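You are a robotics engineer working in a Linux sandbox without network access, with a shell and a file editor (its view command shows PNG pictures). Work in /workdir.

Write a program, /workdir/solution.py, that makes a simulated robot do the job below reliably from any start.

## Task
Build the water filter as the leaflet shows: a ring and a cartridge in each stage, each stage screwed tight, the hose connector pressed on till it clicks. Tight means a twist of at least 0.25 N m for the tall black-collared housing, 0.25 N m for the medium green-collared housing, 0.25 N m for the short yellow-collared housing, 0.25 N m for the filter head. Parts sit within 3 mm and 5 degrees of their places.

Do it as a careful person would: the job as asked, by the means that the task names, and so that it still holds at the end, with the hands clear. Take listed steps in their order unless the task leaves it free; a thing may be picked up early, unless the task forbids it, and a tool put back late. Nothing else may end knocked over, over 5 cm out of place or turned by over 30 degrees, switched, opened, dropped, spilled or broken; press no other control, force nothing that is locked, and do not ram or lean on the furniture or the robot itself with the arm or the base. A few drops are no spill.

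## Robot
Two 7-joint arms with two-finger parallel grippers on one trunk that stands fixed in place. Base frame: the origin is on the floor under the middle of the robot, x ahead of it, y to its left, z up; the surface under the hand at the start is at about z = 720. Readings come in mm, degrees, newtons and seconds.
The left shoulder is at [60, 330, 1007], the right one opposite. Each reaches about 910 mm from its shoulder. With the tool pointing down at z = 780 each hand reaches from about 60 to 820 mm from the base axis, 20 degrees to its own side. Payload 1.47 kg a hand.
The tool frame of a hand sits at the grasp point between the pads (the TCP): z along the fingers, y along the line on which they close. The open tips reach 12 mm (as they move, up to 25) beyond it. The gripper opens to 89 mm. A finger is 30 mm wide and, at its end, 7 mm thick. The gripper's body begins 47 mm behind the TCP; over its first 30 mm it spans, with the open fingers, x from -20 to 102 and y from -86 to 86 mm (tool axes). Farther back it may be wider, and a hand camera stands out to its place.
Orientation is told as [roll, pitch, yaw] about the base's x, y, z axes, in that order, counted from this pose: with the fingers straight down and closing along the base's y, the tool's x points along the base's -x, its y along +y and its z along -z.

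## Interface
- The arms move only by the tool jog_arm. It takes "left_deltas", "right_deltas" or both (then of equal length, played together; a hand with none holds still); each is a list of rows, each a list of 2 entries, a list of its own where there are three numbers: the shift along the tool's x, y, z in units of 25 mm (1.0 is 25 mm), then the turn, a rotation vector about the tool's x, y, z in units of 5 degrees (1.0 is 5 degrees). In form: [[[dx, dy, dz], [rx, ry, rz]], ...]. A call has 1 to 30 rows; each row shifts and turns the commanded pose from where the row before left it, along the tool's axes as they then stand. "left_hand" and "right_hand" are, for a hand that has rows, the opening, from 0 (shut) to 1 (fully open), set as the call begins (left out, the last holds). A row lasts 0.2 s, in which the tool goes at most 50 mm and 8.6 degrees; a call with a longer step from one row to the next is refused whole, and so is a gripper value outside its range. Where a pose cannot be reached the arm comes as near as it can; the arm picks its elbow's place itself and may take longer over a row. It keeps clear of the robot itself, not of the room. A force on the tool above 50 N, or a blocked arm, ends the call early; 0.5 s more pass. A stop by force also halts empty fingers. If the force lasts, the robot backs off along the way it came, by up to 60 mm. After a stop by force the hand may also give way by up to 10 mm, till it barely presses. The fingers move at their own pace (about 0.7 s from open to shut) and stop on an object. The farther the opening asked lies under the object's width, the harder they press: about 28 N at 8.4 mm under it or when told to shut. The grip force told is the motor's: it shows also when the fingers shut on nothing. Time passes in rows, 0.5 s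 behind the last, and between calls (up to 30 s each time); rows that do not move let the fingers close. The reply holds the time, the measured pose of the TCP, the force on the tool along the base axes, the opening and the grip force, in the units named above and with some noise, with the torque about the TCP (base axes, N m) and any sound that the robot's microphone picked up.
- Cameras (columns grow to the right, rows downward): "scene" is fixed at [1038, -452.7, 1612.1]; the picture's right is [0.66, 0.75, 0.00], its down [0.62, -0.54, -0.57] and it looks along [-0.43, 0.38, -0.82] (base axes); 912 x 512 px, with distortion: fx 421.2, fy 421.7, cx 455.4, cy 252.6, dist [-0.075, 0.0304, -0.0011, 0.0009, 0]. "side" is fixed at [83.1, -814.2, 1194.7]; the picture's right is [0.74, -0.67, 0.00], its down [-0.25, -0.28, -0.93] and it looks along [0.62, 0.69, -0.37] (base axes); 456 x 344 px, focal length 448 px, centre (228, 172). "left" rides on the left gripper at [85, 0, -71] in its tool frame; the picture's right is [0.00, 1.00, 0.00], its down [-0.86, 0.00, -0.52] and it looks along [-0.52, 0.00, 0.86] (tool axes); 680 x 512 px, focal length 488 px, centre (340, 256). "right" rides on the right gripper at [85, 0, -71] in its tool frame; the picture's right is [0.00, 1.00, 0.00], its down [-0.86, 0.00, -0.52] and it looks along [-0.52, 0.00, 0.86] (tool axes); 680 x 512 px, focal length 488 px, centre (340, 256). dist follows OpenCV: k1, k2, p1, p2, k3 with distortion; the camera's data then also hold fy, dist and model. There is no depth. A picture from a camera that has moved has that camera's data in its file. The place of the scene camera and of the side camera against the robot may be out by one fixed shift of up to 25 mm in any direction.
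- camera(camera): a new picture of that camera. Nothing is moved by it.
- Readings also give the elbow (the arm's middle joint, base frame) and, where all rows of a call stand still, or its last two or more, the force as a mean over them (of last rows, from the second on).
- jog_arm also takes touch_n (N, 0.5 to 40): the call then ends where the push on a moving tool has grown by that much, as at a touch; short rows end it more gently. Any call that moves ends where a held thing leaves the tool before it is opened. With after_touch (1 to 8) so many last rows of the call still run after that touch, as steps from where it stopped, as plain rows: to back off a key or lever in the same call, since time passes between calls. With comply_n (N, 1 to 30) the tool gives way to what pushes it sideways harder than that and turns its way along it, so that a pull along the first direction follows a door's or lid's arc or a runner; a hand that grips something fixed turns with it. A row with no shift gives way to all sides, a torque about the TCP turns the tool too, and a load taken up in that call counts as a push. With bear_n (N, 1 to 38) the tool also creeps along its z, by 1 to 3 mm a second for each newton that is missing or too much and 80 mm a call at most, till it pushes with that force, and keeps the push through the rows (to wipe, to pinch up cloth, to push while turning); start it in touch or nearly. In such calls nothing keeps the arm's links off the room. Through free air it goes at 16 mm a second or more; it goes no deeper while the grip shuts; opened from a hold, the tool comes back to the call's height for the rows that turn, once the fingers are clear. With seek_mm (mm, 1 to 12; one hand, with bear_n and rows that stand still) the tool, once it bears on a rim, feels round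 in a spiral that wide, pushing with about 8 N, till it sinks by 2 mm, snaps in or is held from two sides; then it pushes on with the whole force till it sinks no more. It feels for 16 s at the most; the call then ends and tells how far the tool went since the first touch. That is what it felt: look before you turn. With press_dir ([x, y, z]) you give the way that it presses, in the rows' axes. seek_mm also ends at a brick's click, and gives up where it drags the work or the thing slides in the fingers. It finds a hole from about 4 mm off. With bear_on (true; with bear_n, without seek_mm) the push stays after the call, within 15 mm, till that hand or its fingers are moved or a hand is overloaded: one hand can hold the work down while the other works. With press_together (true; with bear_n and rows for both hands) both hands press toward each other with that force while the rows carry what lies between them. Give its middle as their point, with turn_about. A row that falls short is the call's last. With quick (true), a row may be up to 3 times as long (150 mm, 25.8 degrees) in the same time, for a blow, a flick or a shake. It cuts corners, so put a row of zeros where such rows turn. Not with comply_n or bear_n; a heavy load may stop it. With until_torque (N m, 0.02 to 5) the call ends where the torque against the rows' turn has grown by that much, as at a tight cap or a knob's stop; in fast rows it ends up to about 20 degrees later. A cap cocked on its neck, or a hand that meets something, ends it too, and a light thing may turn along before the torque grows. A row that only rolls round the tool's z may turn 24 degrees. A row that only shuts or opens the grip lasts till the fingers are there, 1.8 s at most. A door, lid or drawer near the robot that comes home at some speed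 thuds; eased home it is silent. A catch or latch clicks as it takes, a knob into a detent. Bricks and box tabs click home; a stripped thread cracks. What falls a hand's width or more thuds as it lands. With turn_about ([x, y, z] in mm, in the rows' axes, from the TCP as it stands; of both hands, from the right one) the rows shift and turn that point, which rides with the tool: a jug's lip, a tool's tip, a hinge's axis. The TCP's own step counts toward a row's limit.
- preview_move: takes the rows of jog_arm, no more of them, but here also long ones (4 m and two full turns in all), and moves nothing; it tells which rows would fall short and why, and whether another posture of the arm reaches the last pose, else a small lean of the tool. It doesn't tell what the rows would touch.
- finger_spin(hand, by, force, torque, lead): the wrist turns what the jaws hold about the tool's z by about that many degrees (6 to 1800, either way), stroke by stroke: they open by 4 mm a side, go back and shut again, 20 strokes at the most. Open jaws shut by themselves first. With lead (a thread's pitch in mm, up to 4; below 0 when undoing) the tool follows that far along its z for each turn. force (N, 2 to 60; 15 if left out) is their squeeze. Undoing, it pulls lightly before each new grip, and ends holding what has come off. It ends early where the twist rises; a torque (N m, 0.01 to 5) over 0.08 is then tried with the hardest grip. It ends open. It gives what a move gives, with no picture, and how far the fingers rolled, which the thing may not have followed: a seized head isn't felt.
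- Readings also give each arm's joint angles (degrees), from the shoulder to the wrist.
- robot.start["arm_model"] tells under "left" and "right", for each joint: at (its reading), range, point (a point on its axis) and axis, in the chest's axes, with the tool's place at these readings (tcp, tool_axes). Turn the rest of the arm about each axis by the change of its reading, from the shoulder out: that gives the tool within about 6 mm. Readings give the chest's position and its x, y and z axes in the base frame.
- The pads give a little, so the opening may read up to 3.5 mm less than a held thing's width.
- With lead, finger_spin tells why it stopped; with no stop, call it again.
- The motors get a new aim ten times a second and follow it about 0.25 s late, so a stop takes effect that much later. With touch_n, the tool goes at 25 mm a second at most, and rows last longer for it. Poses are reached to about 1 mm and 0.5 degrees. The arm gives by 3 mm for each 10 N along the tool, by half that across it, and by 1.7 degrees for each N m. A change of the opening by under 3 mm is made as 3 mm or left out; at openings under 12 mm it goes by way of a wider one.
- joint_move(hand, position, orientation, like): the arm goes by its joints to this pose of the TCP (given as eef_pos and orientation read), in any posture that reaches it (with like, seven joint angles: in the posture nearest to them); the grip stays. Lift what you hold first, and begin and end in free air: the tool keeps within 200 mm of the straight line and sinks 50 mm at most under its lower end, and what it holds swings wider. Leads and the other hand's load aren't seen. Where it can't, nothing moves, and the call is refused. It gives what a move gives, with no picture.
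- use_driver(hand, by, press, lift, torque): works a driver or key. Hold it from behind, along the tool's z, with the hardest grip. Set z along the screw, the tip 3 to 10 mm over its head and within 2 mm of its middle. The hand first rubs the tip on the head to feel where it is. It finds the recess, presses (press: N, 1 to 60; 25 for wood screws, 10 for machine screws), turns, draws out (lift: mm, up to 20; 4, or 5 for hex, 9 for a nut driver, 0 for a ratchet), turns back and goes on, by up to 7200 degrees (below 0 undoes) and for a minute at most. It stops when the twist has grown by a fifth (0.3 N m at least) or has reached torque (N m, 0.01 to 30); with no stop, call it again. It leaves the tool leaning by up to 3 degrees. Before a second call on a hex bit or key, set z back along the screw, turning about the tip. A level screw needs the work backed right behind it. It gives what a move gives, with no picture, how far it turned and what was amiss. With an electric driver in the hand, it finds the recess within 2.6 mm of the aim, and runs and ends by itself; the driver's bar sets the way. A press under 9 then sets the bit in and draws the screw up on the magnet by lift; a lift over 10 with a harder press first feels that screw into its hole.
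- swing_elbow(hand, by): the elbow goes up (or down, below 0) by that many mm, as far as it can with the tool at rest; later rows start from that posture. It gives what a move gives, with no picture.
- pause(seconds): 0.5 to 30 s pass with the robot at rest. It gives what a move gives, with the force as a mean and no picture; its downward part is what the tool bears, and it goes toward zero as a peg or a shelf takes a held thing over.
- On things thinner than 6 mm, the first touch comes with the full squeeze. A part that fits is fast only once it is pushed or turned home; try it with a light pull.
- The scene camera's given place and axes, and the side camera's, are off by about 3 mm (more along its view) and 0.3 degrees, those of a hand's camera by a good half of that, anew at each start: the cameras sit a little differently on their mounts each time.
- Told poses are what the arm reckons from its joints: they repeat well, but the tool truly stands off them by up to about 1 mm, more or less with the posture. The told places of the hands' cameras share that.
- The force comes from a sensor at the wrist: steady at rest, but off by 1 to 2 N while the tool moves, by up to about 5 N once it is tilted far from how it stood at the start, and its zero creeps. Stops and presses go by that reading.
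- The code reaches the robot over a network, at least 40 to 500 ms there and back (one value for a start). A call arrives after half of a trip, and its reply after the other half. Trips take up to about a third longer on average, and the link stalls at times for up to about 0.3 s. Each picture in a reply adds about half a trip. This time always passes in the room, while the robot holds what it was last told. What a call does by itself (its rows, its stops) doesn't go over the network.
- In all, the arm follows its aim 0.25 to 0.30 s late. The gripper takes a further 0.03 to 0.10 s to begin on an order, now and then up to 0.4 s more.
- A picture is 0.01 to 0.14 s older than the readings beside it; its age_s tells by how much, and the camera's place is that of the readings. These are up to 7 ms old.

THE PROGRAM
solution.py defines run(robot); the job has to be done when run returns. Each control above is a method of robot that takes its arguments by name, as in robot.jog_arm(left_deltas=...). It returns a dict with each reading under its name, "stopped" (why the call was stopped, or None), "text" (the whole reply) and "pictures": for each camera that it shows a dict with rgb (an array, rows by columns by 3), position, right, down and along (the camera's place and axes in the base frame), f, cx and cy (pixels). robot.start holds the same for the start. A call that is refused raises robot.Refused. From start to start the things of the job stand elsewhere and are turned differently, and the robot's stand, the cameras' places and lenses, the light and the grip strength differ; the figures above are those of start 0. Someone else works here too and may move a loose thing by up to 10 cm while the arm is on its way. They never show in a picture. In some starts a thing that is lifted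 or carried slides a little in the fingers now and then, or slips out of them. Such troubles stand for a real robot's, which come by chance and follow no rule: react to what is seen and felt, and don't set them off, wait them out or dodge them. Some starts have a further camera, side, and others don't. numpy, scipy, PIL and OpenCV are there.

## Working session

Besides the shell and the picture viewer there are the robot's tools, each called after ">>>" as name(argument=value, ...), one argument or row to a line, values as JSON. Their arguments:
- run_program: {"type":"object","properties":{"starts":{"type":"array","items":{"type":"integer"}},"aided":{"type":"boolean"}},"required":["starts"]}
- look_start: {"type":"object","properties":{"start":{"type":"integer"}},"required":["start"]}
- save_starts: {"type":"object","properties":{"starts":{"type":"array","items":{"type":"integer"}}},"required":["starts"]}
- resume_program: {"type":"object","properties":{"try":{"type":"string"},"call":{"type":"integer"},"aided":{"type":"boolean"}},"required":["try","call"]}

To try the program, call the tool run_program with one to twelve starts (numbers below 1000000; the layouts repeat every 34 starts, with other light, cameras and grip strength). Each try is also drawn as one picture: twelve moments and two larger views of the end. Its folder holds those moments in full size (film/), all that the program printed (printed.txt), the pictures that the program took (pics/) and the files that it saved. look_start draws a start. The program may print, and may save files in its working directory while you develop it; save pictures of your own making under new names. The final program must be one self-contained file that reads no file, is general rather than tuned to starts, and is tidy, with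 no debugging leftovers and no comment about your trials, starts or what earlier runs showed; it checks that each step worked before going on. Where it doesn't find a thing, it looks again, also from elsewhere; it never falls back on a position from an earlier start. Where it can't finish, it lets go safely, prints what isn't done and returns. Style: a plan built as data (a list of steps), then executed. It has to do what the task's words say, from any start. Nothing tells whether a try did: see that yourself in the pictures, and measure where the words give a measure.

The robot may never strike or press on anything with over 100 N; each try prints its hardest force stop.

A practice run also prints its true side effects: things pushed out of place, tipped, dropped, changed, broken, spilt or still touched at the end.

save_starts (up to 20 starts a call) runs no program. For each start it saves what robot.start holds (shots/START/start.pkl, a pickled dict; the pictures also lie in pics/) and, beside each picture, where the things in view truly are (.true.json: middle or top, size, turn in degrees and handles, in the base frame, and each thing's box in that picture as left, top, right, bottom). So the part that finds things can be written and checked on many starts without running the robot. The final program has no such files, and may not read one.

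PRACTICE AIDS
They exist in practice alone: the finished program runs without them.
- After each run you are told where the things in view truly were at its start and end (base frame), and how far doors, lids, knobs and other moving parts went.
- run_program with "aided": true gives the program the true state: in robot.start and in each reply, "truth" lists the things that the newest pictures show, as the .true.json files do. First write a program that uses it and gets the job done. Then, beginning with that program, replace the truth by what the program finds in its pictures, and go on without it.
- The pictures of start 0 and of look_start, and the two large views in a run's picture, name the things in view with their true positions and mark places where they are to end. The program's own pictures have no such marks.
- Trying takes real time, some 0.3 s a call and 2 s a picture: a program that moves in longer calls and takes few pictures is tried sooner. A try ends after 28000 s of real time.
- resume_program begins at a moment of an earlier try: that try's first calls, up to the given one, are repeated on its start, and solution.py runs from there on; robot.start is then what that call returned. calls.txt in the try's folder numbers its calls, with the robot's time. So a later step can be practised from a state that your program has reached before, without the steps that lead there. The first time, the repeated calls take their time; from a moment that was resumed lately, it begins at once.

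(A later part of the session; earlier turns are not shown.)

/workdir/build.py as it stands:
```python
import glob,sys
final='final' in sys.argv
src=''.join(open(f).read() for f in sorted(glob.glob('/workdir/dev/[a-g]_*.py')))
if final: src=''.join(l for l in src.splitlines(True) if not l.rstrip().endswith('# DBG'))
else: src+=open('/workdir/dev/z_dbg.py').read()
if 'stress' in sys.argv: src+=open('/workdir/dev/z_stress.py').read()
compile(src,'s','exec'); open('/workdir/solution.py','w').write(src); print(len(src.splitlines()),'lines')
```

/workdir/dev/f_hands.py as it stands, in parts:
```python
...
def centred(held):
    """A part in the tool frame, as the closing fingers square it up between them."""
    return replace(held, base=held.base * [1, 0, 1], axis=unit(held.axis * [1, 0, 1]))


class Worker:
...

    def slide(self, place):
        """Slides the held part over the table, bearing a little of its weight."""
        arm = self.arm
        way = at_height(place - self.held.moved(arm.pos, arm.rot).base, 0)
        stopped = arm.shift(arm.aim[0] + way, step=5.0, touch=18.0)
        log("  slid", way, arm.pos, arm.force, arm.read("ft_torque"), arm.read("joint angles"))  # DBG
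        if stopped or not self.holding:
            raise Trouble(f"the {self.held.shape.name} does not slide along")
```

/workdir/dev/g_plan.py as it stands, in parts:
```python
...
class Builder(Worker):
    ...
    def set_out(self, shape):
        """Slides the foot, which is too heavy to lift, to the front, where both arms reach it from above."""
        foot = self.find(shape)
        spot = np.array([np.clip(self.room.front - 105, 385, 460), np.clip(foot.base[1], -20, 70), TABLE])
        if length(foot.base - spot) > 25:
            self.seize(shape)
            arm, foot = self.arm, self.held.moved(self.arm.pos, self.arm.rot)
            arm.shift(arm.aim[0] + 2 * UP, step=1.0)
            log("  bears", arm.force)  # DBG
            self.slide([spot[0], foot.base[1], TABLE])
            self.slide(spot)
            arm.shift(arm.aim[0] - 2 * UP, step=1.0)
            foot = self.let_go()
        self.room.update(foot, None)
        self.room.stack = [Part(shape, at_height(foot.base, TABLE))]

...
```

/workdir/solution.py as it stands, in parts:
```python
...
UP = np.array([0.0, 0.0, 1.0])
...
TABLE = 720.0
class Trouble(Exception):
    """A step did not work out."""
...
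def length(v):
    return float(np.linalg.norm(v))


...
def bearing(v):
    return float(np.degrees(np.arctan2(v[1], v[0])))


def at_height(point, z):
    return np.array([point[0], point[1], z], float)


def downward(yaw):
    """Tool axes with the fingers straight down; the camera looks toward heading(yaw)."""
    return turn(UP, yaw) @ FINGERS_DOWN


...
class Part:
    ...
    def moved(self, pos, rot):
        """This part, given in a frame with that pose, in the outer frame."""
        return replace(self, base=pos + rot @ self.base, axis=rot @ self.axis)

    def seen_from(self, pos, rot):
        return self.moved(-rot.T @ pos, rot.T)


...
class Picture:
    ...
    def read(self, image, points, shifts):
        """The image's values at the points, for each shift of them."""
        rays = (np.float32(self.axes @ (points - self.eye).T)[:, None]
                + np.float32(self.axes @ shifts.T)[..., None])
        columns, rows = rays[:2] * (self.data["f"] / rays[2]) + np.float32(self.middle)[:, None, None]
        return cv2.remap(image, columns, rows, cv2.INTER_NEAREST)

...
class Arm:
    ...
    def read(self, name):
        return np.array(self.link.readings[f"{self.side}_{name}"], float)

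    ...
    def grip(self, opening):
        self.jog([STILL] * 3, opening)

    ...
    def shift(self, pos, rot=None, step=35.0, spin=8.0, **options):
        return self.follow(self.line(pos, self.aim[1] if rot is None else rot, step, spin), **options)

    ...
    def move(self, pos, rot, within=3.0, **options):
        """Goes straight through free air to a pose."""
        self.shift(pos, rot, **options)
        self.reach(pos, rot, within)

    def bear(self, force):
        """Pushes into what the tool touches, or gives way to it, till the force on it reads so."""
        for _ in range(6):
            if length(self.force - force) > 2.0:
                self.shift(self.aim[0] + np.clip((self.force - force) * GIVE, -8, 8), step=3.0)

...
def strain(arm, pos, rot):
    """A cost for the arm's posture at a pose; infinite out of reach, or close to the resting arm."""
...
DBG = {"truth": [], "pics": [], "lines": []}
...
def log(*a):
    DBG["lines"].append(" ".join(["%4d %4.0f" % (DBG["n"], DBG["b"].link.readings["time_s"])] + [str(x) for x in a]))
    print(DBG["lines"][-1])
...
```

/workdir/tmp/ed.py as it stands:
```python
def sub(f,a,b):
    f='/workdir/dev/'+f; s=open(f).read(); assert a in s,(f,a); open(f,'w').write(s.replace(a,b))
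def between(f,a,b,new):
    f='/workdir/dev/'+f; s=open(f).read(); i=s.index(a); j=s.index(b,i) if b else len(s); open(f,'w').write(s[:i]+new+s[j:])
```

>>> run_program(
  starts=[59,57,20,33,31,19,8,62],
  aided=true,
)

```text
start 59: the program ran to its end; ended at 355 s after 134 calls; force stops 0; side effects: none; picture: runs/023_start59/film.png
truly, at the start (base frame, mm): filter foot middle [703.0, 133.0, 752.0], turned -7.0 degrees; sealing ring middle [614.0, -100.0, 739.0], turned -90.0 degrees; carbon cartridge middle [750.0, -25.0, 753.0], turned -90.0 degrees; sealing ring middle [614.0, -178.0, 739.0], turned -90.0 degrees; zeolite cartridge middle [680.0, -25.0, 749.0], turned -90.0 degrees; sealing ring middle [692.0, -100.0, 739.0], turned -90.0 degrees; felt cartridge middle [621.0, -17.0, 745.0], turned 77.0 degrees; sealing ring middle [692.0, -178.0, 739.0], turned -90.0 degrees; mesh cartridge middle [755.0, -162.0, 739.0], turned -116.0 degrees; tall black-collared housing middle [714.0, 388.0, 751.0], turned -100.0 degrees; medium green-collared housing middle [706.0, 268.0, 753.0], turned 171.0 degrees; short yellow-collared housing middle [628.0, 376.0, 749.0], turned -90.0 degrees; filter head middle [614.0, 272.0, 747.0], turned 32.0 degrees; hose connector middle [778.0, -254.0, 734.0], turned -91.0 degrees; green housing tray middle [680.0, 330.0, 728.0], turned -90.0 degrees; blue t-shirt middle [513.0, -406.0, 765.0], its own corners (two of the hem, then the upper outer ends) [[613.0, -450.0, 722.0], [580.0, -431.0, 721.0], [610.0, -366.0, 750.0], [610.0, -381.0, 724.0]], the middle of its top edge [455.0, -384.0, 798.0], 12% lying open
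truly, at the end (base frame, mm): filter foot middle [448.0, 86.0, 752.0], turned -13.0 degrees; sealing ring middle [614.0, -100.0, 739.0], turned -90.0 degrees; carbon cartridge middle [750.0, -25.0, 753.0], turned -90.0 degrees; sealing ring middle [614.0, -178.0, 739.0], turned -90.0 degrees; zeolite cartridge middle [680.0, -25.0, 749.0], turned -90.0 degrees; sealing ring middle [692.0, -100.0, 739.0], turned -90.0 degrees; felt cartridge middle [621.0, -17.0, 745.0], turned 77.0 degrees; sealing ring middle [692.0, -178.0, 739.0], turned -90.0 degrees; mesh cartridge middle [755.0, -162.0, 739.0], turned -116.0 degrees; tall black-collared housing middle [714.0, 388.0, 751.0], turned -100.0 degrees; medium green-collared housing middle [706.0, 268.0, 753.0], turned 171.0 degrees; short yellow-collared housing middle [628.0, 376.0, 749.0], turned -90.0 degrees; filter head middle [614.0, 272.0, 747.0], turned 32.0 degrees; hose connector middle [778.0, -254.0, 734.0], turned -91.0 degrees; blue t-shirt middle [513.0, -406.0, 765.0], its own corners (two of the hem, then the upper outer ends) [[613.0, -450.0, 722.0], [580.0, -431.0, 721.0], [610.0, -366.0, 750.0], [610.0, -381.0, 724.0]], the middle of its top edge [455.0, -384.0, 798.0], 12% lying open; green housing tray middle [680.0, 330.0, 728.0], turned -90.0 degrees

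start 57: the program ran to its end; ended at 242 s after 128 calls; force stops 0; side effects: none; picture: runs/023_start57/film.png
truly, at the start (base frame, mm): filter foot middle [640.0, -21.0, 752.0], turned -82.0 degrees; sealing ring middle [563.0, -246.0, 739.0], turned -91.0 degrees; carbon cartridge middle [681.0, -166.0, 753.0], turned 109.0 degrees; sealing ring middle [562.0, -324.0, 739.0], turned -91.0 degrees; zeolite cartridge middle [631.0, -173.0, 749.0], turned -91.0 degrees; sealing ring middle [641.0, -248.0, 739.0], turned -91.0 degrees; felt cartridge middle [561.0, -171.0, 745.0], turned -91.0 degrees; sealing ring middle [640.0, -326.0, 739.0], turned -91.0 degrees; mesh cartridge middle [707.0, -249.0, 739.0], turned -91.0 degrees; tall black-collared housing middle [682.0, 226.0, 757.0], turned -90.0 degrees; medium green-collared housing middle [682.0, 134.0, 753.0], turned -90.0 degrees; short yellow-collared housing middle [592.0, 220.0, 749.0], turned -125.0 degrees; filter head middle [567.0, 115.0, 747.0], turned 41.0 degrees; hose connector middle [781.0, -319.0, 734.0], turned -147.0 degrees; green housing tray middle [630.0, 180.0, 728.0], turned -90.0 degrees; cartridge board middle [629.0, -253.0, 728.0], turned -91.0 degrees
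truly, at the end (base frame, mm): filter foot middle [418.0, -37.0, 752.0], turned -77.0 degrees; sealing ring middle [563.0, -246.0, 739.0], turned -91.0 degrees; carbon cartridge middle [681.0, -166.0, 753.0], turned 109.0 degrees; sealing ring middle [562.0, -324.0, 739.0], turned -91.0 degrees; zeolite cartridge middle [631.0, -173.0, 749.0], turned -91.0 degrees; sealing ring middle [641.0, -248.0, 739.0], turned -91.0 degrees; felt cartridge middle [561.0, -171.0, 745.0], turned -91.0 degrees; sealing ring middle [640.0, -326.0, 739.0], turned -91.0 degrees; mesh cartridge middle [707.0, -249.0, 739.0], turned -91.0 degrees; tall black-collared housing middle [682.0, 226.0, 757.0], turned -90.0 degrees; medium green-collared housing middle [682.0, 134.0, 753.0], turned -90.0 degrees; short yellow-collared housing middle [592.0, 220.0, 749.0], turned -125.0 degrees; filter head middle [567.0, 115.0, 747.0], turned 41.0 degrees; hose connector middle [781.0, -319.0, 734.0], turned -147.0 degrees; blue t-shirt middle [463.0, -556.0, 765.0], its own corners (two of the hem, then the upper outer ends) [[563.0, -600.0, 722.0], [530.0, -581.0, 721.0], [560.0, -516.0, 750.0], [560.0, -531.0, 724.0]], the middle of its top edge [405.0, -534.0, 798.0], 12% lying open; cartridge board middle [629.0, -253.0, 728.0], turned -91.0 degrees

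start 20: the program ran to its end; ended at 273 s after 123 calls; force stops 0; side effects: none; picture: runs/023_start20/film.png
truly, at the start (base frame, mm): filter foot middle [632.0, 34.0, 752.0], turned -82.0 degrees; sealing ring middle [558.0, -202.0, 739.0], turned -92.0 degrees; carbon cartridge middle [692.0, -118.0, 753.0], turned 67.0 degrees; sealing ring middle [555.0, -280.0, 739.0], turned -92.0 degrees; zeolite cartridge middle [627.0, -129.0, 749.0], turned -92.0 degrees; sealing ring middle [636.0, -205.0, 739.0], turned -92.0 degrees; felt cartridge middle [557.0, -127.0, 745.0], turned -92.0 degrees; sealing ring middle [633.0, -283.0, 739.0], turned -92.0 degrees; mesh cartridge middle [702.0, -207.0, 739.0], turned -92.0 degrees; tall black-collared housing middle [711.0, 274.0, 751.0], turned 16.0 degrees; medium green-collared housing middle [683.0, 183.0, 753.0], turned -89.0 degrees; short yellow-collared housing middle [600.0, 298.0, 749.0], turned -33.0 degrees; filter head middle [552.0, 195.0, 747.0], turned 122.0 degrees; hose connector middle [797.0, -245.0, 733.0], turned -165.0 degrees; green housing tray middle [631.0, 229.0, 728.0], turned -89.0 degrees; cartridge board middle [624.0, -209.0, 728.0], turned -92.0 degrees
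truly, at the end (base frame, mm): filter foot middle [421.0, 46.0, 752.0], turned -78.0 degrees; sealing ring middle [558.0, -202.0, 739.0], turned -92.0 degrees; carbon cartridge middle [692.0, -118.0, 753.0], turned 67.0 degrees; sealing ring middle [555.0, -280.0, 739.0], turned -92.0 degrees; zeolite cartridge middle [627.0, -129.0, 749.0], turned -92.0 degrees; sealing ring middle [636.0, -205.0, 739.0], turned -92.0 degrees; felt cartridge middle [557.0, -127.0, 745.0], turned -92.0 degrees; sealing ring middle [633.0, -283.0, 739.0], turned -92.0 degrees; mesh cartridge middle [702.0, -207.0, 739.0], turned -92.0 degrees; tall black-collared housing middle [711.0, 274.0, 751.0], turned 16.0 degrees; medium green-collared housing middle [683.0, 183.0, 753.0], turned -89.0 degrees; short yellow-collared housing middle [600.0, 298.0, 749.0], turned -33.0 degrees; filter head middle [552.0, 195.0, 747.0], turned 122.0 degrees; hose connector middle [797.0, -245.0, 733.0], turned -165.0 degrees; blue t-shirt middle [463.0, -506.0, 765.0], its own corners (two of the hem, then the upper outer ends) [[563.0, -550.0, 722.0], [530.0, -531.0, 721.0], [560.0, -466.0, 750.0], [560.0, -481.0, 724.0]], the middle of its top edge [405.0, -484.0, 798.0], 12% lying open; green housing tray middle [631.0, 229.0, 728.0], turned -89.0 degrees

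start 33: the program ran to its end; ended at 196 s after 80 calls; force stops 0; side effects: none; picture: runs/023_start33/film.png
truly, at the start (base frame, mm): filter foot middle [642.0, 129.0, 752.0], turned -101.0 degrees; sealing ring middle [564.0, -100.0, 739.0], turned -90.0 degrees; carbon cartridge middle [689.0, -23.0, 753.0], turned -98.0 degrees; sealing ring middle [564.0, -178.0, 739.0], turned -90.0 degrees; zeolite cartridge middle [628.0, -9.0, 749.0], turned -24.0 degrees; sealing ring middle [642.0, -100.0, 739.0], turned -90.0 degrees; felt cartridge middle [560.0, -25.0, 745.0], turned -90.0 degrees; sealing ring middle [642.0, -178.0, 739.0], turned -90.0 degrees; mesh cartridge middle [708.0, -100.0, 739.0], turned -90.0 degrees; tall black-collared housing middle [677.0, 380.0, 751.0], turned -160.0 degrees; medium green-collared housing middle [669.0, 266.0, 753.0], turned -5.0 degrees; short yellow-collared housing middle [569.0, 394.0, 749.0], turned -15.0 degrees; filter head middle [582.0, 280.0, 747.0], turned -90.0 degrees; hose connector middle [808.0, -211.0, 733.0], turned 178.0 degrees; green housing tray middle [634.0, 326.0, 728.0], turned -90.0 degrees; cartridge board middle [630.0, -105.0, 728.0], turned -90.0 degrees
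truly, at the end (base frame, mm): filter foot middle [397.0, 81.0, 752.0], turned -106.0 degrees; sealing ring middle [564.0, -100.0, 739.0], turned -90.0 degrees; carbon cartridge middle [689.0, -23.0, 753.0], turned -98.0 degrees; sealing ring middle [564.0, -178.0, 739.0], turned -90.0 degrees; zeolite cartridge middle [628.0, -9.0, 749.0], turned -24.0 degrees; sealing ring middle [642.0, -100.0, 739.0], turned -90.0 degrees; felt cartridge middle [560.0, -25.0, 745.0], turned -90.0 degrees; sealing ring middle [642.0, -178.0, 739.0], turned -90.0 degrees; mesh cartridge middle [708.0, -100.0, 739.0], turned -90.0 degrees; tall black-collared housing middle [677.0, 380.0, 751.0], turned -160.0 degrees; medium green-collared housing middle [669.0, 266.0, 753.0], turned -5.0 degrees; short yellow-collared housing middle [569.0, 394.0, 749.0], turned -15.0 degrees; filter head middle [582.0, 280.0, 747.0], turned -90.0 degrees; hose connector middle [808.0, -211.0, 733.0], turned 178.0 degrees; blue t-shirt middle [464.0, -406.0, 765.0], its own corners (two of the hem, then the upper outer ends) [[563.0, -450.0, 722.0], [530.0, -431.0, 721.0], [560.0, -366.0, 750.0], [561.0, -381.0, 724.0]], the middle of its top edge [405.0, -384.0, 798.0], 12% lying open; green housing tray middle [634.0, 326.0, 728.0], turned -90.0 degrees

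start 31: the program ran to its end; ended at 290 s after 133 calls; force stops 0; side effects: none; picture: runs/023_start31/film.png
truly, at the start (base frame, mm): filter foot middle [690.0, 177.0, 752.0], turned -95.0 degrees; sealing ring middle [614.0, -50.0, 739.0], turned -90.0 degrees; carbon cartridge middle [750.0, 25.0, 753.0], turned -90.0 degrees; sealing ring middle [614.0, -128.0, 739.0], turned -90.0 degrees; zeolite cartridge middle [680.0, 25.0, 749.0], turned -90.0 degrees; sealing ring middle [692.0, -50.0, 739.0], turned -90.0 degrees; felt cartridge middle [630.0, 43.0, 745.0], turned 13.0 degrees; sealing ring middle [692.0, -128.0, 739.0], turned -90.0 degrees; mesh cartridge middle [799.0, -55.0, 735.0], turned -33.0 degrees; tall black-collared housing middle [745.0, 421.0, 751.0], turned 21.0 degrees; medium green-collared housing middle [732.0, 340.0, 753.0], turned -86.0 degrees; short yellow-collared housing middle [639.0, 420.0, 749.0], turned -4.0 degrees; filter head middle [615.0, 313.0, 747.0], turned -101.0 degrees; hose connector middle [789.0, -120.0, 743.0], turned 40.0 degrees; cartridge board middle [680.0, -55.0, 728.0], turned -90.0 degrees; green housing tray middle [677.0, 382.0, 728.0], turned -86.0 degrees
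truly, at the end (base frame, mm): filter foot middle [445.0, 95.0, 752.0], turned -106.0 degrees; sealing ring middle [614.0, -50.0, 739.0], turned -90.0 degrees; carbon cartridge middle [750.0, 25.0, 753.0], turned -90.0 degrees; sealing ring middle [614.0, -128.0, 739.0], turned -90.0 degrees; zeolite cartridge middle [680.0, 25.0, 749.0], turned -90.0 degrees; sealing ring middle [692.0, -50.0, 739.0], turned -90.0 degrees; felt cartridge middle [630.0, 43.0, 745.0], turned 13.0 degrees; sealing ring middle [692.0, -128.0, 739.0], turned -90.0 degrees; mesh cartridge middle [799.0, -55.0, 735.0], turned -33.0 degrees; tall black-collared housing middle [745.0, 421.0, 751.0], turned 21.0 degrees; medium green-collared housing middle [732.0, 340.0, 753.0], turned -86.0 degrees; short yellow-collared housing middle [639.0, 420.0, 749.0], turned -4.0 degrees; filter head middle [615.0, 313.0, 747.0], turned -101.0 degrees; hose connector middle [789.0, -120.0, 743.0], turned 40.0 degrees; blue t-shirt middle [513.0, -356.0, 765.0], its own corners (two of the hem, then the upper outer ends) [[613.0, -400.0, 722.0], [580.0, -381.0, 721.0], [610.0, -316.0, 750.0], [610.0, -331.0, 724.0]], the middle of its top edge [455.0, -334.0, 798.0], 12% lying open; green housing tray middle [677.0, 382.0, 728.0], turned -86.0 degrees

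start 19: the program ran to its end; ended at 268 s after 128 calls; force stops 0; side effects: none; picture: runs/023_start19/film.png
truly, at the start (base frame, mm): filter foot middle [638.0, -43.0, 752.0], turned -84.0 degrees; sealing ring middle [558.0, -259.0, 739.0], turned -88.0 degrees; carbon cartridge middle [664.0, -172.0, 753.0], turned 173.0 degrees; sealing ring middle [561.0, -337.0, 739.0], turned -88.0 degrees; zeolite cartridge middle [615.0, -190.0, 749.0], turned 89.0 degrees; sealing ring middle [636.0, -256.0, 739.0], turned -88.0 degrees; felt cartridge middle [551.0, -184.0, 745.0], turned -88.0 degrees; sealing ring middle [639.0, -334.0, 739.0], turned -88.0 degrees; mesh cartridge middle [702.0, -254.0, 739.0], turned -88.0 degrees; tall black-collared housing middle [662.0, 208.0, 751.0], turned -119.0 degrees; medium green-collared housing middle [679.0, 104.0, 753.0], turned -90.0 degrees; short yellow-collared housing middle [548.0, 187.0, 749.0], turned 49.0 degrees; filter head middle [548.0, 83.0, 747.0], turned -89.0 degrees; hose connector middle [753.0, -343.0, 735.0], turned 71.0 degrees; cartridge board middle [624.0, -262.0, 728.0], turned -88.0 degrees; green housing tray middle [627.0, 150.0, 728.0], turned -90.0 degrees
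truly, at the end (base frame, mm): filter foot middle [391.0, -29.0, 752.0], turned -77.0 degrees; sealing ring middle [558.0, -259.0, 739.0], turned -88.0 degrees; carbon cartridge middle [664.0, -172.0, 753.0], turned 173.0 degrees; sealing ring middle [561.0, -337.0, 739.0], turned -88.0 degrees; zeolite cartridge middle [615.0, -190.0, 749.0], turned 89.0 degrees; sealing ring middle [636.0, -256.0, 739.0], turned -88.0 degrees; felt cartridge middle [551.0, -184.0, 745.0], turned -88.0 degrees; sealing ring middle [639.0, -334.0, 739.0], turned -88.0 degrees; mesh cartridge middle [702.0, -254.0, 739.0], turned -88.0 degrees; tall black-collared housing middle [662.0, 208.0, 751.0], turned -119.0 degrees; medium green-collared housing middle [679.0, 104.0, 753.0], turned -90.0 degrees; short yellow-collared housing middle [548.0, 187.0, 749.0], turned 49.0 degrees; filter head middle [548.0, 83.0, 747.0], turned -89.0 degrees; hose connector middle [753.0, -343.0, 735.0], turned 71.0 degrees; blue t-shirt middle [463.0, -556.0, 765.0], its own corners (two of the hem, then the upper outer ends) [[563.0, -600.0, 722.0], [530.0, -581.0, 721.0], [560.0, -516.0, 750.0], [560.0, -531.0, 724.0]], the middle of its top edge [405.0, -534.0, 798.0], 12% lying open; cartridge board middle [624.0, -262.0, 728.0], turned -88.0 degrees

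start 8: the program ran to its end; ended at 287 s after 132 calls; force stops 0; side effects: none; picture: runs/023_start8/film.png
truly, at the start (base frame, mm): filter foot middle [661.0, 179.0, 752.0], turned 10.0 degrees; sealing ring middle [614.0, -50.0, 739.0], turned -90.0 degrees; carbon cartridge middle [750.0, 25.0, 753.0], turned -90.0 degrees; sealing ring middle [614.0, -128.0, 739.0], turned -90.0 degrees; zeolite cartridge middle [680.0, 25.0, 749.0], turned -90.0 degrees; sealing ring middle [692.0, -50.0, 739.0], turned -90.0 degrees; felt cartridge middle [628.0, 31.0, 745.0], turned -12.0 degrees; sealing ring middle [692.0, -128.0, 739.0], turned -90.0 degrees; mesh cartridge middle [758.0, -50.0, 739.0], turned -90.0 degrees; tall black-collared housing middle [719.0, 431.0, 757.0], turned -88.0 degrees; medium green-collared housing middle [723.0, 339.0, 753.0], turned -88.0 degrees; short yellow-collared housing middle [606.0, 448.0, 749.0], turned 56.0 degrees; filter head middle [626.0, 312.0, 747.0], turned 60.0 degrees; hose connector middle [797.0, -109.0, 739.0], turned -49.0 degrees; blue t-shirt middle [513.0, -356.0, 765.0], its own corners (two of the hem, then the upper outer ends) [[613.0, -400.0, 722.0], [580.0, -381.0, 721.0], [610.0, -316.0, 750.0], [610.0, -331.0, 724.0]], the middle of its top edge [455.0, -334.0, 798.0], 12% lying open; green housing tray middle [669.0, 383.0, 728.0], turned -88.0 degrees
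truly, at the end (base frame, mm): filter foot middle [439.0, 98.0, 752.0], turned 11.0 degrees; sealing ring middle [614.0, -50.0, 739.0], turned -90.0 degrees; carbon cartridge middle [750.0, 25.0, 753.0], turned -90.0 degrees; sealing ring middle [614.0, -128.0, 739.0], turned -90.0 degrees; zeolite cartridge middle [680.0, 25.0, 749.0], turned -90.0 degrees; sealing ring middle [692.0, -50.0, 739.0], turned -90.0 degrees; felt cartridge middle [628.0, 31.0, 745.0], turned -12.0 degrees; sealing ring middle [692.0, -128.0, 739.0], turned -90.0 degrees; mesh cartridge middle [758.0, -50.0, 739.0], turned -90.0 degrees; tall black-collared housing middle [719.0, 431.0, 757.0], turned -88.0 degrees; medium green-collared housing middle [723.0, 339.0, 753.0], turned -88.0 degrees; short yellow-collared housing middle [606.0, 448.0, 749.0], turned 56.0 degrees; filter head middle [626.0, 312.0, 747.0], turned 60.0 degrees; hose connector middle [797.0, -109.0, 739.0], turned -49.0 degrees; blue t-shirt middle [513.0, -356.0, 765.0], its own corners (two of the hem, then the upper outer ends) [[613.0, -400.0, 722.0], [580.0, -381.0, 721.0], [610.0, -316.0, 750.0], [610.0, -331.0, 724.0]], the middle of its top edge [455.0, -334.0, 798.0], 12% lying open; green housing tray middle [669.0, 383.0, 728.0], turned -88.0 degrees

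start 62: the program ran to its end; ended at 288 s after 131 calls; force stops 0; side effects: none; picture: runs/023_start62/film.png
truly, at the start (base frame, mm): filter foot middle [621.0, 117.0, 752.0], turned -19.0 degrees; sealing ring middle [564.0, -100.0, 739.0], turned -90.0 degrees; carbon cartridge middle [677.0, -21.0, 753.0], turned 178.0 degrees; sealing ring middle [564.0, -178.0, 739.0], turned -90.0 degrees; zeolite cartridge middle [630.0, -25.0, 749.0], turned -90.0 degrees; sealing ring middle [642.0, -100.0, 739.0], turned -90.0 degrees; felt cartridge middle [560.0, -25.0, 745.0], turned -90.0 degrees; sealing ring middle [642.0, -178.0, 739.0], turned -90.0 degrees; mesh cartridge middle [750.0, -114.0, 735.0], turned 56.0 degrees; tall black-collared housing middle [680.0, 383.0, 757.0], turned -88.0 degrees; medium green-collared housing middle [683.0, 292.0, 753.0], turned -88.0 degrees; short yellow-collared housing middle [585.0, 369.0, 749.0], turned -102.0 degrees; filter head middle [597.0, 267.0, 747.0], turned 138.0 degrees; hose connector middle [737.0, -184.0, 743.0], turned 26.0 degrees; cartridge board middle [630.0, -105.0, 728.0], turned -90.0 degrees; blue t-shirt middle [463.0, -406.0, 765.0], its own corners (two of the hem, then the upper outer ends) [[563.0, -450.0, 722.0], [530.0, -431.0, 721.0], [560.0, -366.0, 750.0], [560.0, -381.0, 724.0]], the middle of its top edge [405.0, -384.0, 798.0], 12% lying open
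truly, at the end (base frame, mm): filter foot middle [396.0, 84.0, 752.0], turned -15.0 degrees; sealing ring middle [564.0, -100.0, 739.0], turned -90.0 degrees; carbon cartridge middle [677.0, -21.0, 753.0], turned 178.0 degrees; sealing ring middle [564.0, -178.0, 739.0], turned -90.0 degrees; zeolite cartridge middle [630.0, -25.0, 749.0], turned -90.0 degrees; sealing ring middle [642.0, -100.0, 739.0], turned -90.0 degrees; felt cartridge middle [560.0, -25.0, 745.0], turned -90.0 degrees; sealing ring middle [642.0, -178.0, 739.0], turned -90.0 degrees; mesh cartridge middle [750.0, -114.0, 735.0], turned 56.0 degrees; tall black-collared housing middle [680.0, 383.0, 757.0], turned -88.0 degrees; medium green-collared housing middle [683.0, 292.0, 753.0], turned -88.0 degrees; short yellow-collared housing middle [585.0, 369.0, 749.0], turned -102.0 degrees; filter head middle [597.0, 267.0, 747.0], turned 138.0 degrees; hose connector middle [737.0, -184.0, 743.0], turned 26.0 degrees; blue t-shirt middle [463.0, -406.0, 765.0], its own corners (two of the hem, then the upper outer ends) [[563.0, -450.0, 722.0], [530.0, -431.0, 721.0], [560.0, -366.0, 750.0], [560.0, -381.0, 724.0]], the middle of its top edge [405.0, -384.0, 798.0], 12% lying open; green housing tray middle [630.0, 335.0, 728.0], turned -88.0 degrees
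```

```bash
cd /workdir && for s in 59 57 20 33 31 19 8 62; do echo == $s; grep -E "^[a-zA-Z]|grip|bears|slid|!|camera|search|short" runs/023_start$s/printed.txt | cut -c1-230; done
```

```text
== 59
  31  115   grip w 42.2 of 42.4 short -0.8 [-2.8 -0.9  0.3]
  32  117   bears [-3.3 -0.9 -2. ]
  34  121   slid [-251.7    0.     0. ] [671.2 136.4 796.2] [-8.9  1.4  2. ] [-0.1  0.5 -0.1] [  4.   46.2  19.   80.8 -16.9  56.1 137.5]
set_out foot: the foot does not slide along
  50  153   grip w 42.2 of 42.4 short -0.9 [-1.1 -2.9  0.3]
  51  155   bears [-0.1 -2.9 -2.2]
  53  160   slid [-220.6    0.1    0. ] [628.2 138.7 796.1] [-10.3   1.    4.9] [ 0.   0.2 -0. ] [  3.2  38.1  18.6  94.6 -14.9  49.9 138.4]
set_out foot: the foot does not slide along
  67  188   grip w 41.9 of 42.4 short -0.2 [-3.4 -0.5  1.8]
  68  190   bears [-2.2 -2.3 -3.5]
  70  200   slid [-178.1    0.     0. ] [455.8 138.2 796.3] [ 2.9  1.4 -2.8] [ 0.   0.  -0.1] [  3.8  12.2  21.9 134.6  -8.4  34.5 142.2]
  72  204   slid [ -3.9 -69.    0. ] [454.1 117.7 796.4] [-1.8 -7.5  0. ] [-0.2  0.1 -0.1] [  6.   13.6  22.1 132.7  -9.2  35.5 145.1]
set_out foot: the foot does not slide along
  86  233   grip w 42.2 of 42.4 short -0.0 [-3.6 -0.7  2.3]
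  87  234   bears [-3.  -2.  -2.6]
  88  236   slid [-4.8  0.   0. ] [456.  110.5 797.8] [ 5.1 -1.9 -7.4] [-0.   0.1 -0. ] [  7.   13.9  21.7 132.   -8.3  35.3 135. ]
  89  240   slid [ -4.2 -40.    0. ] [450.   76.3 796.2] [0.6 6.4 0.3] [ 0.   0.2 -0.1] [ 11.1  16.5  21.9 128.6 -10.1  37.  140.8]
 107  280   search filter 0.58 [448.1  85.2 720. ]
calibrate foot: the foot has moved
 119  306   camera [ 1.5 -1.  -4.4  0.1 -0.1  0. ]
 132  344   camera [-0.5  2.6  0.5  0.2 -0.  -0.1]
The filter is built.
== 57
  29   69   grip w 42.0 of 42.4 short 0.7 [-2.  -2.3  1.1]
  30   70   bears [ 0.1 -0.3 -1. ]
  32   76   slid [-239.6   -0.     0. ] [533.2 -20.2 800.4] [-0.9  0.1 -0.2] [0.1 0.  0. ] [  20.9   30.7   13.7  105.1   -9.7   45.  -110.5]
set_out foot: the foot does not slide along
  43   90   search foot [567 -33 750] t1 s0.70 err[ 2.  -0.6 -2. ] T0
  53  105   grip w 42.4 of 42.4 short 0.3 [-0.7 -0.1  1.1]
  54  106   bears [ 2.   1.6 -4.3]
  56  113   slid [-164.7   -0.1    0. ] [451.3 -33.  799.8] [ 0.1  0.5 -0.4] [-0.1  0.   0. ] [  19.7   19.5   17.8  123.2   -9.3   38.7 -116.2]
set_out foot: the foot does not slide along
  67  126   search foot [490 -42 750] t1 s0.68 err[ 2.6 -0.3 -2.2] T0
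  79  143   grip w 42.0 of 42.4 short 0.1 [-0.1 -0.7 -0.4]
  80  145   bears [ 1.1  1.  -5.6]
  81  149   slid [-86.4   0.    0. ] [404.1 -42.  798. ] [ 5.7  0.7 -2.2] [-0.  -0.   0.1] [  19.    13.2   20.8  132.9   -8.4   35.  -113.7]
  83  152   slid [-2.8 22.3  0. ] [398.9 -30.9 797.3] [-0.6  4.8 -3.4] [-0.1  0.2  0.1] [  20.    14.2   21.3  131.4   -9.1   36.4 -112. ]
set_out foot: the foot does not slide along
 101  183   search filter 0.74 [418.9 -38.5 720. ]
calibrate foot: the foot has moved
 113  202   camera [ 1.6 -0.1 -1.6 -0.1  0.1  0. ]
 125  228   camera [ 1.   1.9 -0.4 -0.  -0.1 -0.1]
The filter is built.
== 20
  29  102   grip w 42.4 of 42.4 short -0.4 [-4.1  0.4  0.6]
  30  104   bears [-3.8  0.  -1.9]
  32  108   slid [-239.    0.    0.] [620.6  38.3 797.2] [-7.6  3.1  2.7] [ 0.1 -0.1 -0.1] [  9.9  44.7  23.5  84.6 -20.4  54.6 139.5]
set_out foot: the foot does not slide along
  48  136   grip w 42.4 of 42.4 short -0.3 [-4.7  0.9  1. ]
  49  137   bears [-3.2  0.3 -1.9]
  51  141   slid [-226.9   -0.1    0. ] [599.4  41.7 797. ] [-7.3  2.4  2.3] [ 0.  -0.1 -0.1] [ 10.2  40.5  22.5  91.6 -19.2  51.3 140.4]
set_out foot: the foot does not slide along
  65  166   grip w 42.4 of 42.4 short -0.5 [-4.7  1.1  1.8]
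  66  168   bears [-2.9 -0.5 -2.4]
  68  172   slid [-205.6    0.     0. ] [579.6  44.8 797.2] [-9.7  2.8  3.2] [ 0.1 -0.1 -0.1] [ 10.2  37.4  22.2  96.5 -17.7  49.8 139.8]
set_out foot: the foot does not slide along
  89  205   search foot [490  39 748] t0 s0.81 err[ 1.9  0.1 -3.6] T0
  99  224   grip w 42.0 of 42.4 short 0.9 [-4.1  0.5  1.6]
 100  226   bears [-3.7  0.3  0.8]
 102  231   slid [-94.    0.1   0. ] [438.5  41.1 797.8] [-5.7  0.8  2.4] [-0.   0.5 -0. ] [ 11.9  18.3  25.5 126.6 -12.8  37.4 137.1]
set_out foot: the foot does not slide along
 116  257   grip w 41.6 of 42.4 short -0.2 [-3.8  0.7  2.2]
 117  258   bears [-1.9 -1.7 -4.3]
 119  262   slid [-44.6  -0.3   0. ] [421.7  44.5 797.7] [-9.8  3.9  1.7] [0.2 0.2 0.3] [ 13.6  16.1  24.7 129.4 -11.3  37.1 136.7]
set_out foot: the foot does not slide along
Not done: set_out foot, calibrate foot
== 33
  29   93   grip w 42.0 of 42.4 short 0.1 [ 3.1 -0.1 -0.5]
  30   94   bears [ 4.2 -0.3 -3.1]
  33  105   slid [-241.9   -0.     0. ] [441.3 131.7 795.5] [-6.9  0.2  4.1] [-0.  0. -0.] [  1.3  11.1  25.8 136.7  -9.3  33.8 144.8]
set_out foot: the foot does not slide along
  49  129   grip w 42.5 of 42.4 short -0.2 [ 1.3  0.1 -0.7]
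  50  130   bears [ 2.  -1.2 -6.6]
  51  133   slid [-49.2  -0.1   0. ] [399.  118.  796.4] [ 5.  -0.1 -3.2] [ 0.1 -0.1  0. ] [  4.2   5.5  27.4 143.6  -4.9  31.3 135.5]
  52  136   slid [ -0.8 -47.3   0. ] [396.3  74.7 795.3] [ 2.   6.  -1.9] [ 0.1 -0.2  0.1] [  8.6  10.   28.1 138.3  -8.7  33.3 143.6]
  65  156   camera [ 0.6  0.7 -2.1 -0.  -0.3 -0. ]
  78  186   camera [-0.4  0.5 -1.2 -0.  -0.1 -0. ]
The filter is built.
== 31
  30   95   grip w 42.5 of 42.4 short -0.2 [-2.3  0.   0.8]
  31   97   bears [-0.7 -2.5 -4.1]
  33  100   slid [-236.8    0.1    0. ] [662.7 182.  796.7] [-11.7   1.1   3.3] [-0.1  0.5 -0.1] [  0.3  41.8  17.4  87.7 -14.9  53.  132.8]
set_out foot: the foot does not slide along
  49  125   grip w 42.5 of 42.4 short -0.2 [ 0.1 -0.7 -0.1]
  50  127   bears [ 0.9 -1.1 -4.1]
  52  133   slid [-212.2    0.1    0. ] [566.7 181.2 797.3] [-9.5  3.6 -0.2] [ 0.   0.1 -0. ] [ -0.2  25.8  17.8 113.9 -12.2  42.3 134.9]
set_out foot: the foot does not slide along
  66  156   grip w 41.6 of 42.4 short -0.6 [-2.9 -0.3  1.2]
  67  157   bears [-1.  -2.1 -4.8]
  69  162   slid [-117.2    0.     0. ] [497.3 174.7 796.4] [-9.4  0.   2. ] [-0.1  0.  -0.1] [  0.4  15.9  19.  129.3  -8.6  36.2 135.9]
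set_out foot: the foot does not slide along
  84  186   grip w 41.6 of 42.4 short -0.1 [-0.2 -2.4  0.1]
  85  187   bears [ 0.8 -2.2 -1.8]
  86  190   slid [-47.1  -0.1   0. ] [454.4 171.  797.6] [ 6.3  1.  -2. ] [-0.1  0.1  0. ] [  2.5   9.2  19.2 138.3  -5.8  32.8 136.2]
  88  197   slid [  -1.9 -101.7    0. ] [454.3  67.8 801. ] [0.1 0.3 0.2] [-0.1  0.   0. ] [ 12.5  16.6  21.1 127.6  -9.9  36.8 150.3]
set_out foot: the foot does not slide along
 106  229   search filter 0.74 [445.4  94.9 720. ]
calibrate foot: the foot has moved
 118  250   camera [ 0.3  0.5 -1.5  0.3  0.1 -0. ]
 131  281   camera [-0.  -1.2 -1.1 -0.2 -0.1  0.1]
The filter is built.
== 19
  29   92   grip w 42.0 of 42.4 short -0.7 [-2.7 -2.9  0.7]
  30   93   bears [-1.1 -2.9 -2.5]
  32  101   slid [-249.5    0.     0. ] [503.5 -43.  800.6] [ 0.   0.3 -0.2] [-0.1 -0.   0. ] [  19.6   24.8   14.1  114.4   -8.9   41.8 -110.7]
set_out foot: the foot does not slide along
  43  115   search foot [538 -54 751] t1 s0.73 err[ 1.6  0.2 -1.2] T0
  53  130   grip w 42.4 of 42.4 short -0.3 [-0.2 -0.1  0.2]
  54  132   bears [ 1.1  1.3 -5. ]
  56  138   slid [-147.9   -0.     0. ] [432.3 -55.  800.1] [ 0.2  0.1 -0.3] [-0.  0. -0.] [  17.1   15.    19.3  129.8   -8.3   36.2 -117.7]
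set_out foot: the foot does not slide along
  67  152   search foot [467 -62 750] t1 s0.74 err[ 1.2 -0.1 -1.7] T0
  78  169   grip w 42.0 of 42.4 short -0.3 [ 0.2 -1.1 -0.3]
  79  170   bears [ 0.  -2.5 -2.6]
  80  175   slid [-77.3  -0.    0. ] [390.8 -62.9 796.9] [ 4.2 -0.2 -2.4] [-0.2  0.1  0.1] [  17.3    9.7   21.3  137.8   -6.5   33.5 -116.2]
  82  178   slid [-1.5 43.3  0. ] [387.6 -44.6 796.2] [ 0.   7.1 -0.4] [0.2 0.1 0.1] [  18.9   11.6   21.9  135.4   -7.7   34.8 -112.8]
set_out foot: the foot does not slide along
  96  200   grip w 41.6 of 42.4 short -0.2 [-1.3 -2.7  1.3]
  97  201   bears [ 0.1 -2.8 -4.8]
  98  203   slid [-14.2  -0.    0. ] [392.4 -49.7 797.9] [ 5.3  0.1 -2.5] [-0.1 -0.1 -0.1] [  17.9   10.9   22.   136.    -7.8   33.9 -114.1]
 100  206   slid [-3.4 29.9  0. ] [386.6 -27.5 796. ] [-1.3  5.3 -0.2] [ 0.1  0.  -0.1] [  20.    13.3   22.6  133.2   -9.1   35.3 -110.5]
set_out foot: the foot does not slide along
 113  227   camera [ 1.6 -0.7 -1.  -0.  -0.1  0. ]
 125  253   camera [ 2.   1.9  0.4 -0.1 -0.1 -0.1]
The filter is built.
== 8
  36   86   search foot [605 155 750] t1 s0.91 err[-1.3 -0.3 -1.8] T0
  48  108   grip w 41.5 of 42.4 short 0.7 [3.6 0.  0.3]
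  49  110   bears [ 5.2  0.  -1.6]
  51  115   slid [-160.    -0.1    0. ] [552.5 158.2 798.8] [-5.8  0.8  2.9] [ 0.1 -0.   0.1] [  1.   24.6  19.4 115.9 -13.   41.4 139. ]
set_out foot: the foot does not slide along
  66  141   grip w 41.5 of 42.4 short 0.1 [2.9 0.1 0. ]
  67  143   bears [ 4.7  0.  -3.7]
  69  149   slid [-108.5   -0.1    0. ] [457.1 155.6 798.5] [-6.7  3.3  2.4] [ 0.1 -0.2  0.2] [  1.2  10.8  22.3 136.2  -8.3  33.9 140.5]
set_out foot: the foot does not slide along
  83  174   grip w 42.5 of 42.4 short -0.3 [ 2.3  0.3 -0.1]
  84  176   bears [ 3.2 -0.5 -6. ]
  85  178   slid [-14.4  -0.1   0. ] [447.  149.8 797.8] [ 5.3  0.3 -7.6] [ 0.1 -0.3  0. ] [  2.3   9.7  22.3 137.8  -7.   33.2 130.4]
  87  184   slid [ -1.6 -79.9   0. ] [442.6  68.4 800.1] [ 0.6 -0.5  0. ] [ 0.  0. -0.] [ 10.5  15.6  23.8 129.5 -10.4  36.5 141.8]
set_out foot: the foot does not slide along
 105  220   search filter 0.66 [437.3  99.6 720. ]
calibrate foot: the foot has moved
 117  243   camera [ 0.1  1.7 -2.5  0.1 -0.1 -0.1]
 130  277   camera [ 1.3 -0.9 -1.8 -0.1  0.   0. ]
The filter is built.
== 62
  30   81   grip w 42.4 of 42.4 short -0.4 [2.5 1.  0.4]
  31   83   bears [ 4.7  0.2 -3. ]
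  33   88   slid [-221.6   -0.1    0. ] [554.3 115.8 795.9] [-5.1  1.4  3.2] [ 0.1 -0.1  0. ] [  3.2  28.4  21.9 111.1 -15.5  43.7 144.7]
set_out foot: the foot does not slide along
  48  114   grip w 42.4 of 42.4 short -0.1 [ 1.9 -0.2  0.3]
  49  116   bears [ 4.1 -0.5 -3.7]
  51  122   slid [-155.7   -0.     0. ] [478.5 110.9 795.7] [-5.9  2.1  3.4] [ 0.1 -0.2  0.1] [  2.6  18.1  25.2 127.2 -12.9  37.3 137.3]
set_out foot: the foot does not slide along
  66  148   grip w 42.4 of 42.4 short -0.3 [0.6 0.2 0.4]
  67  149   bears [ 1.6 -0.9 -5.3]
  69  153   slid [-79.3   0.    0. ] [455.9 108.3 796.8] [-9.1  2.3  2.3] [ 0.1 -0.1  0.1] [  4.4  14.7  24.6 131.5 -10.6  35.6 137.3]
set_out foot: the foot does not slide along
  83  177   grip w 42.4 of 42.4 short -0.5 [1.4 0.6 0.1]
  84  179   bears [ 4.6 -0.1 -4.7]
  85  183   slid [-56.   0.   0.] [399.6 109.3 796.1] [ 5.2  0.6 -9.4] [ 0.  -0.2  0. ] [  6.4   6.6  26.2 142.2  -5.7  32.1 137.4]
  86  186   slid [  0.4 -39.    0. ] [397.9  73.9 795.9] [-0.5  7.1 -4.1] [ 0.1 -0.1  0. ] [ 10.1  10.3  26.7 137.6  -8.9  34.  144.2]
 104  221   search filter 0.53 [395.7  80.  720. ]
calibrate foot: the foot has moved
 116  244   camera [ 4.2  0.3 -3.7 -0.   0.  -0. ]
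 129  278   camera [ 1.  -0.9 -4.  -0.1 -0.1  0. ]
The filter is built.
```

```bash
cd /workdir && cat > tmp/e.py <<'E'
exec(open('/workdir/tmp/ed.py').read())
between('f_hands.py','    def slide(',None,'''    def slide(self, place):
        """Slides the held part over the table, bearing half of its weight.

        The fingers grip it anew so that one of them is behind it, or it would roll out between them.
        """
        arm, pos = self.arm, self.arm.aim[0]
        part = self.held.moved(arm.pos, arm.rot)
        way = at_height(place - part.base, 0)
        if length(way) < 15:
            return
        rot = min((downward(bearing(way) + side) for side in (90, -90)),
                  key=lambda rot: strain(arm, pos, rot) + strain(arm, pos + way, rot))
        arm.grip(self.grasp.opening)
        arm.move(pos, rot, 1.0)
        free, self.held = arm.force, centred(part.seen_from(arm.pos, arm.rot))
        arm.grip(self.grasp.width - 10)
        arm.bear(free - 9 * UP)
        log("  bears", arm.force - free, arm.pos - pos)  # DBG
        stopped = arm.shift(arm.aim[0] + way, step=5.0, touch=30.0)
        log("  slid", way, arm.pos, arm.force - free, arm.read("ft_torque"), arm.read("joint angles"), stopped)  # DBG
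        if stopped or not self.holding:
            raise Trouble(f"the {part.shape.name} does not slide along")
        arm.shift(at_height(arm.aim[0], pos[2]), step=2.0)


''')
sub('g_plan.py','''            arm, foot = self.arm, self.held.moved(self.arm.pos, self.arm.rot)
            arm.shift(arm.aim[0] + 2 * UP, step=1.0)
            log("  bears", arm.force)  # DBG
            self.slide([spot[0], foot.base[1], TABLE])
            self.slide(spot)
            arm.shift(arm.aim[0] - 2 * UP, step=1.0)
''','''            self.slide([spot[0], self.arm.pos[1], TABLE])
            self.slide(spot)
''')
E
python3 tmp/e.py; export OMP_NUM_THREADS=1 OPENBLAS_NUM_THREADS=1; python3 tmp/mock.py 8 19 | cut -c1-200; python3 build.py; echo "PLAN = PLAN[:2]" >> solution.py
```

```text
8 t 1265 calls 484 cpu 9 side: 3 | set_out foot: the foot does not slide along set_out foot: the foot does not slide along The filter is built.
19 t 1249 calls 481 cpu 11 side: 3 | set_out foot: the foot does not slide along set_out foot: the foot does not slide along The filter is built.
1960 lines
```

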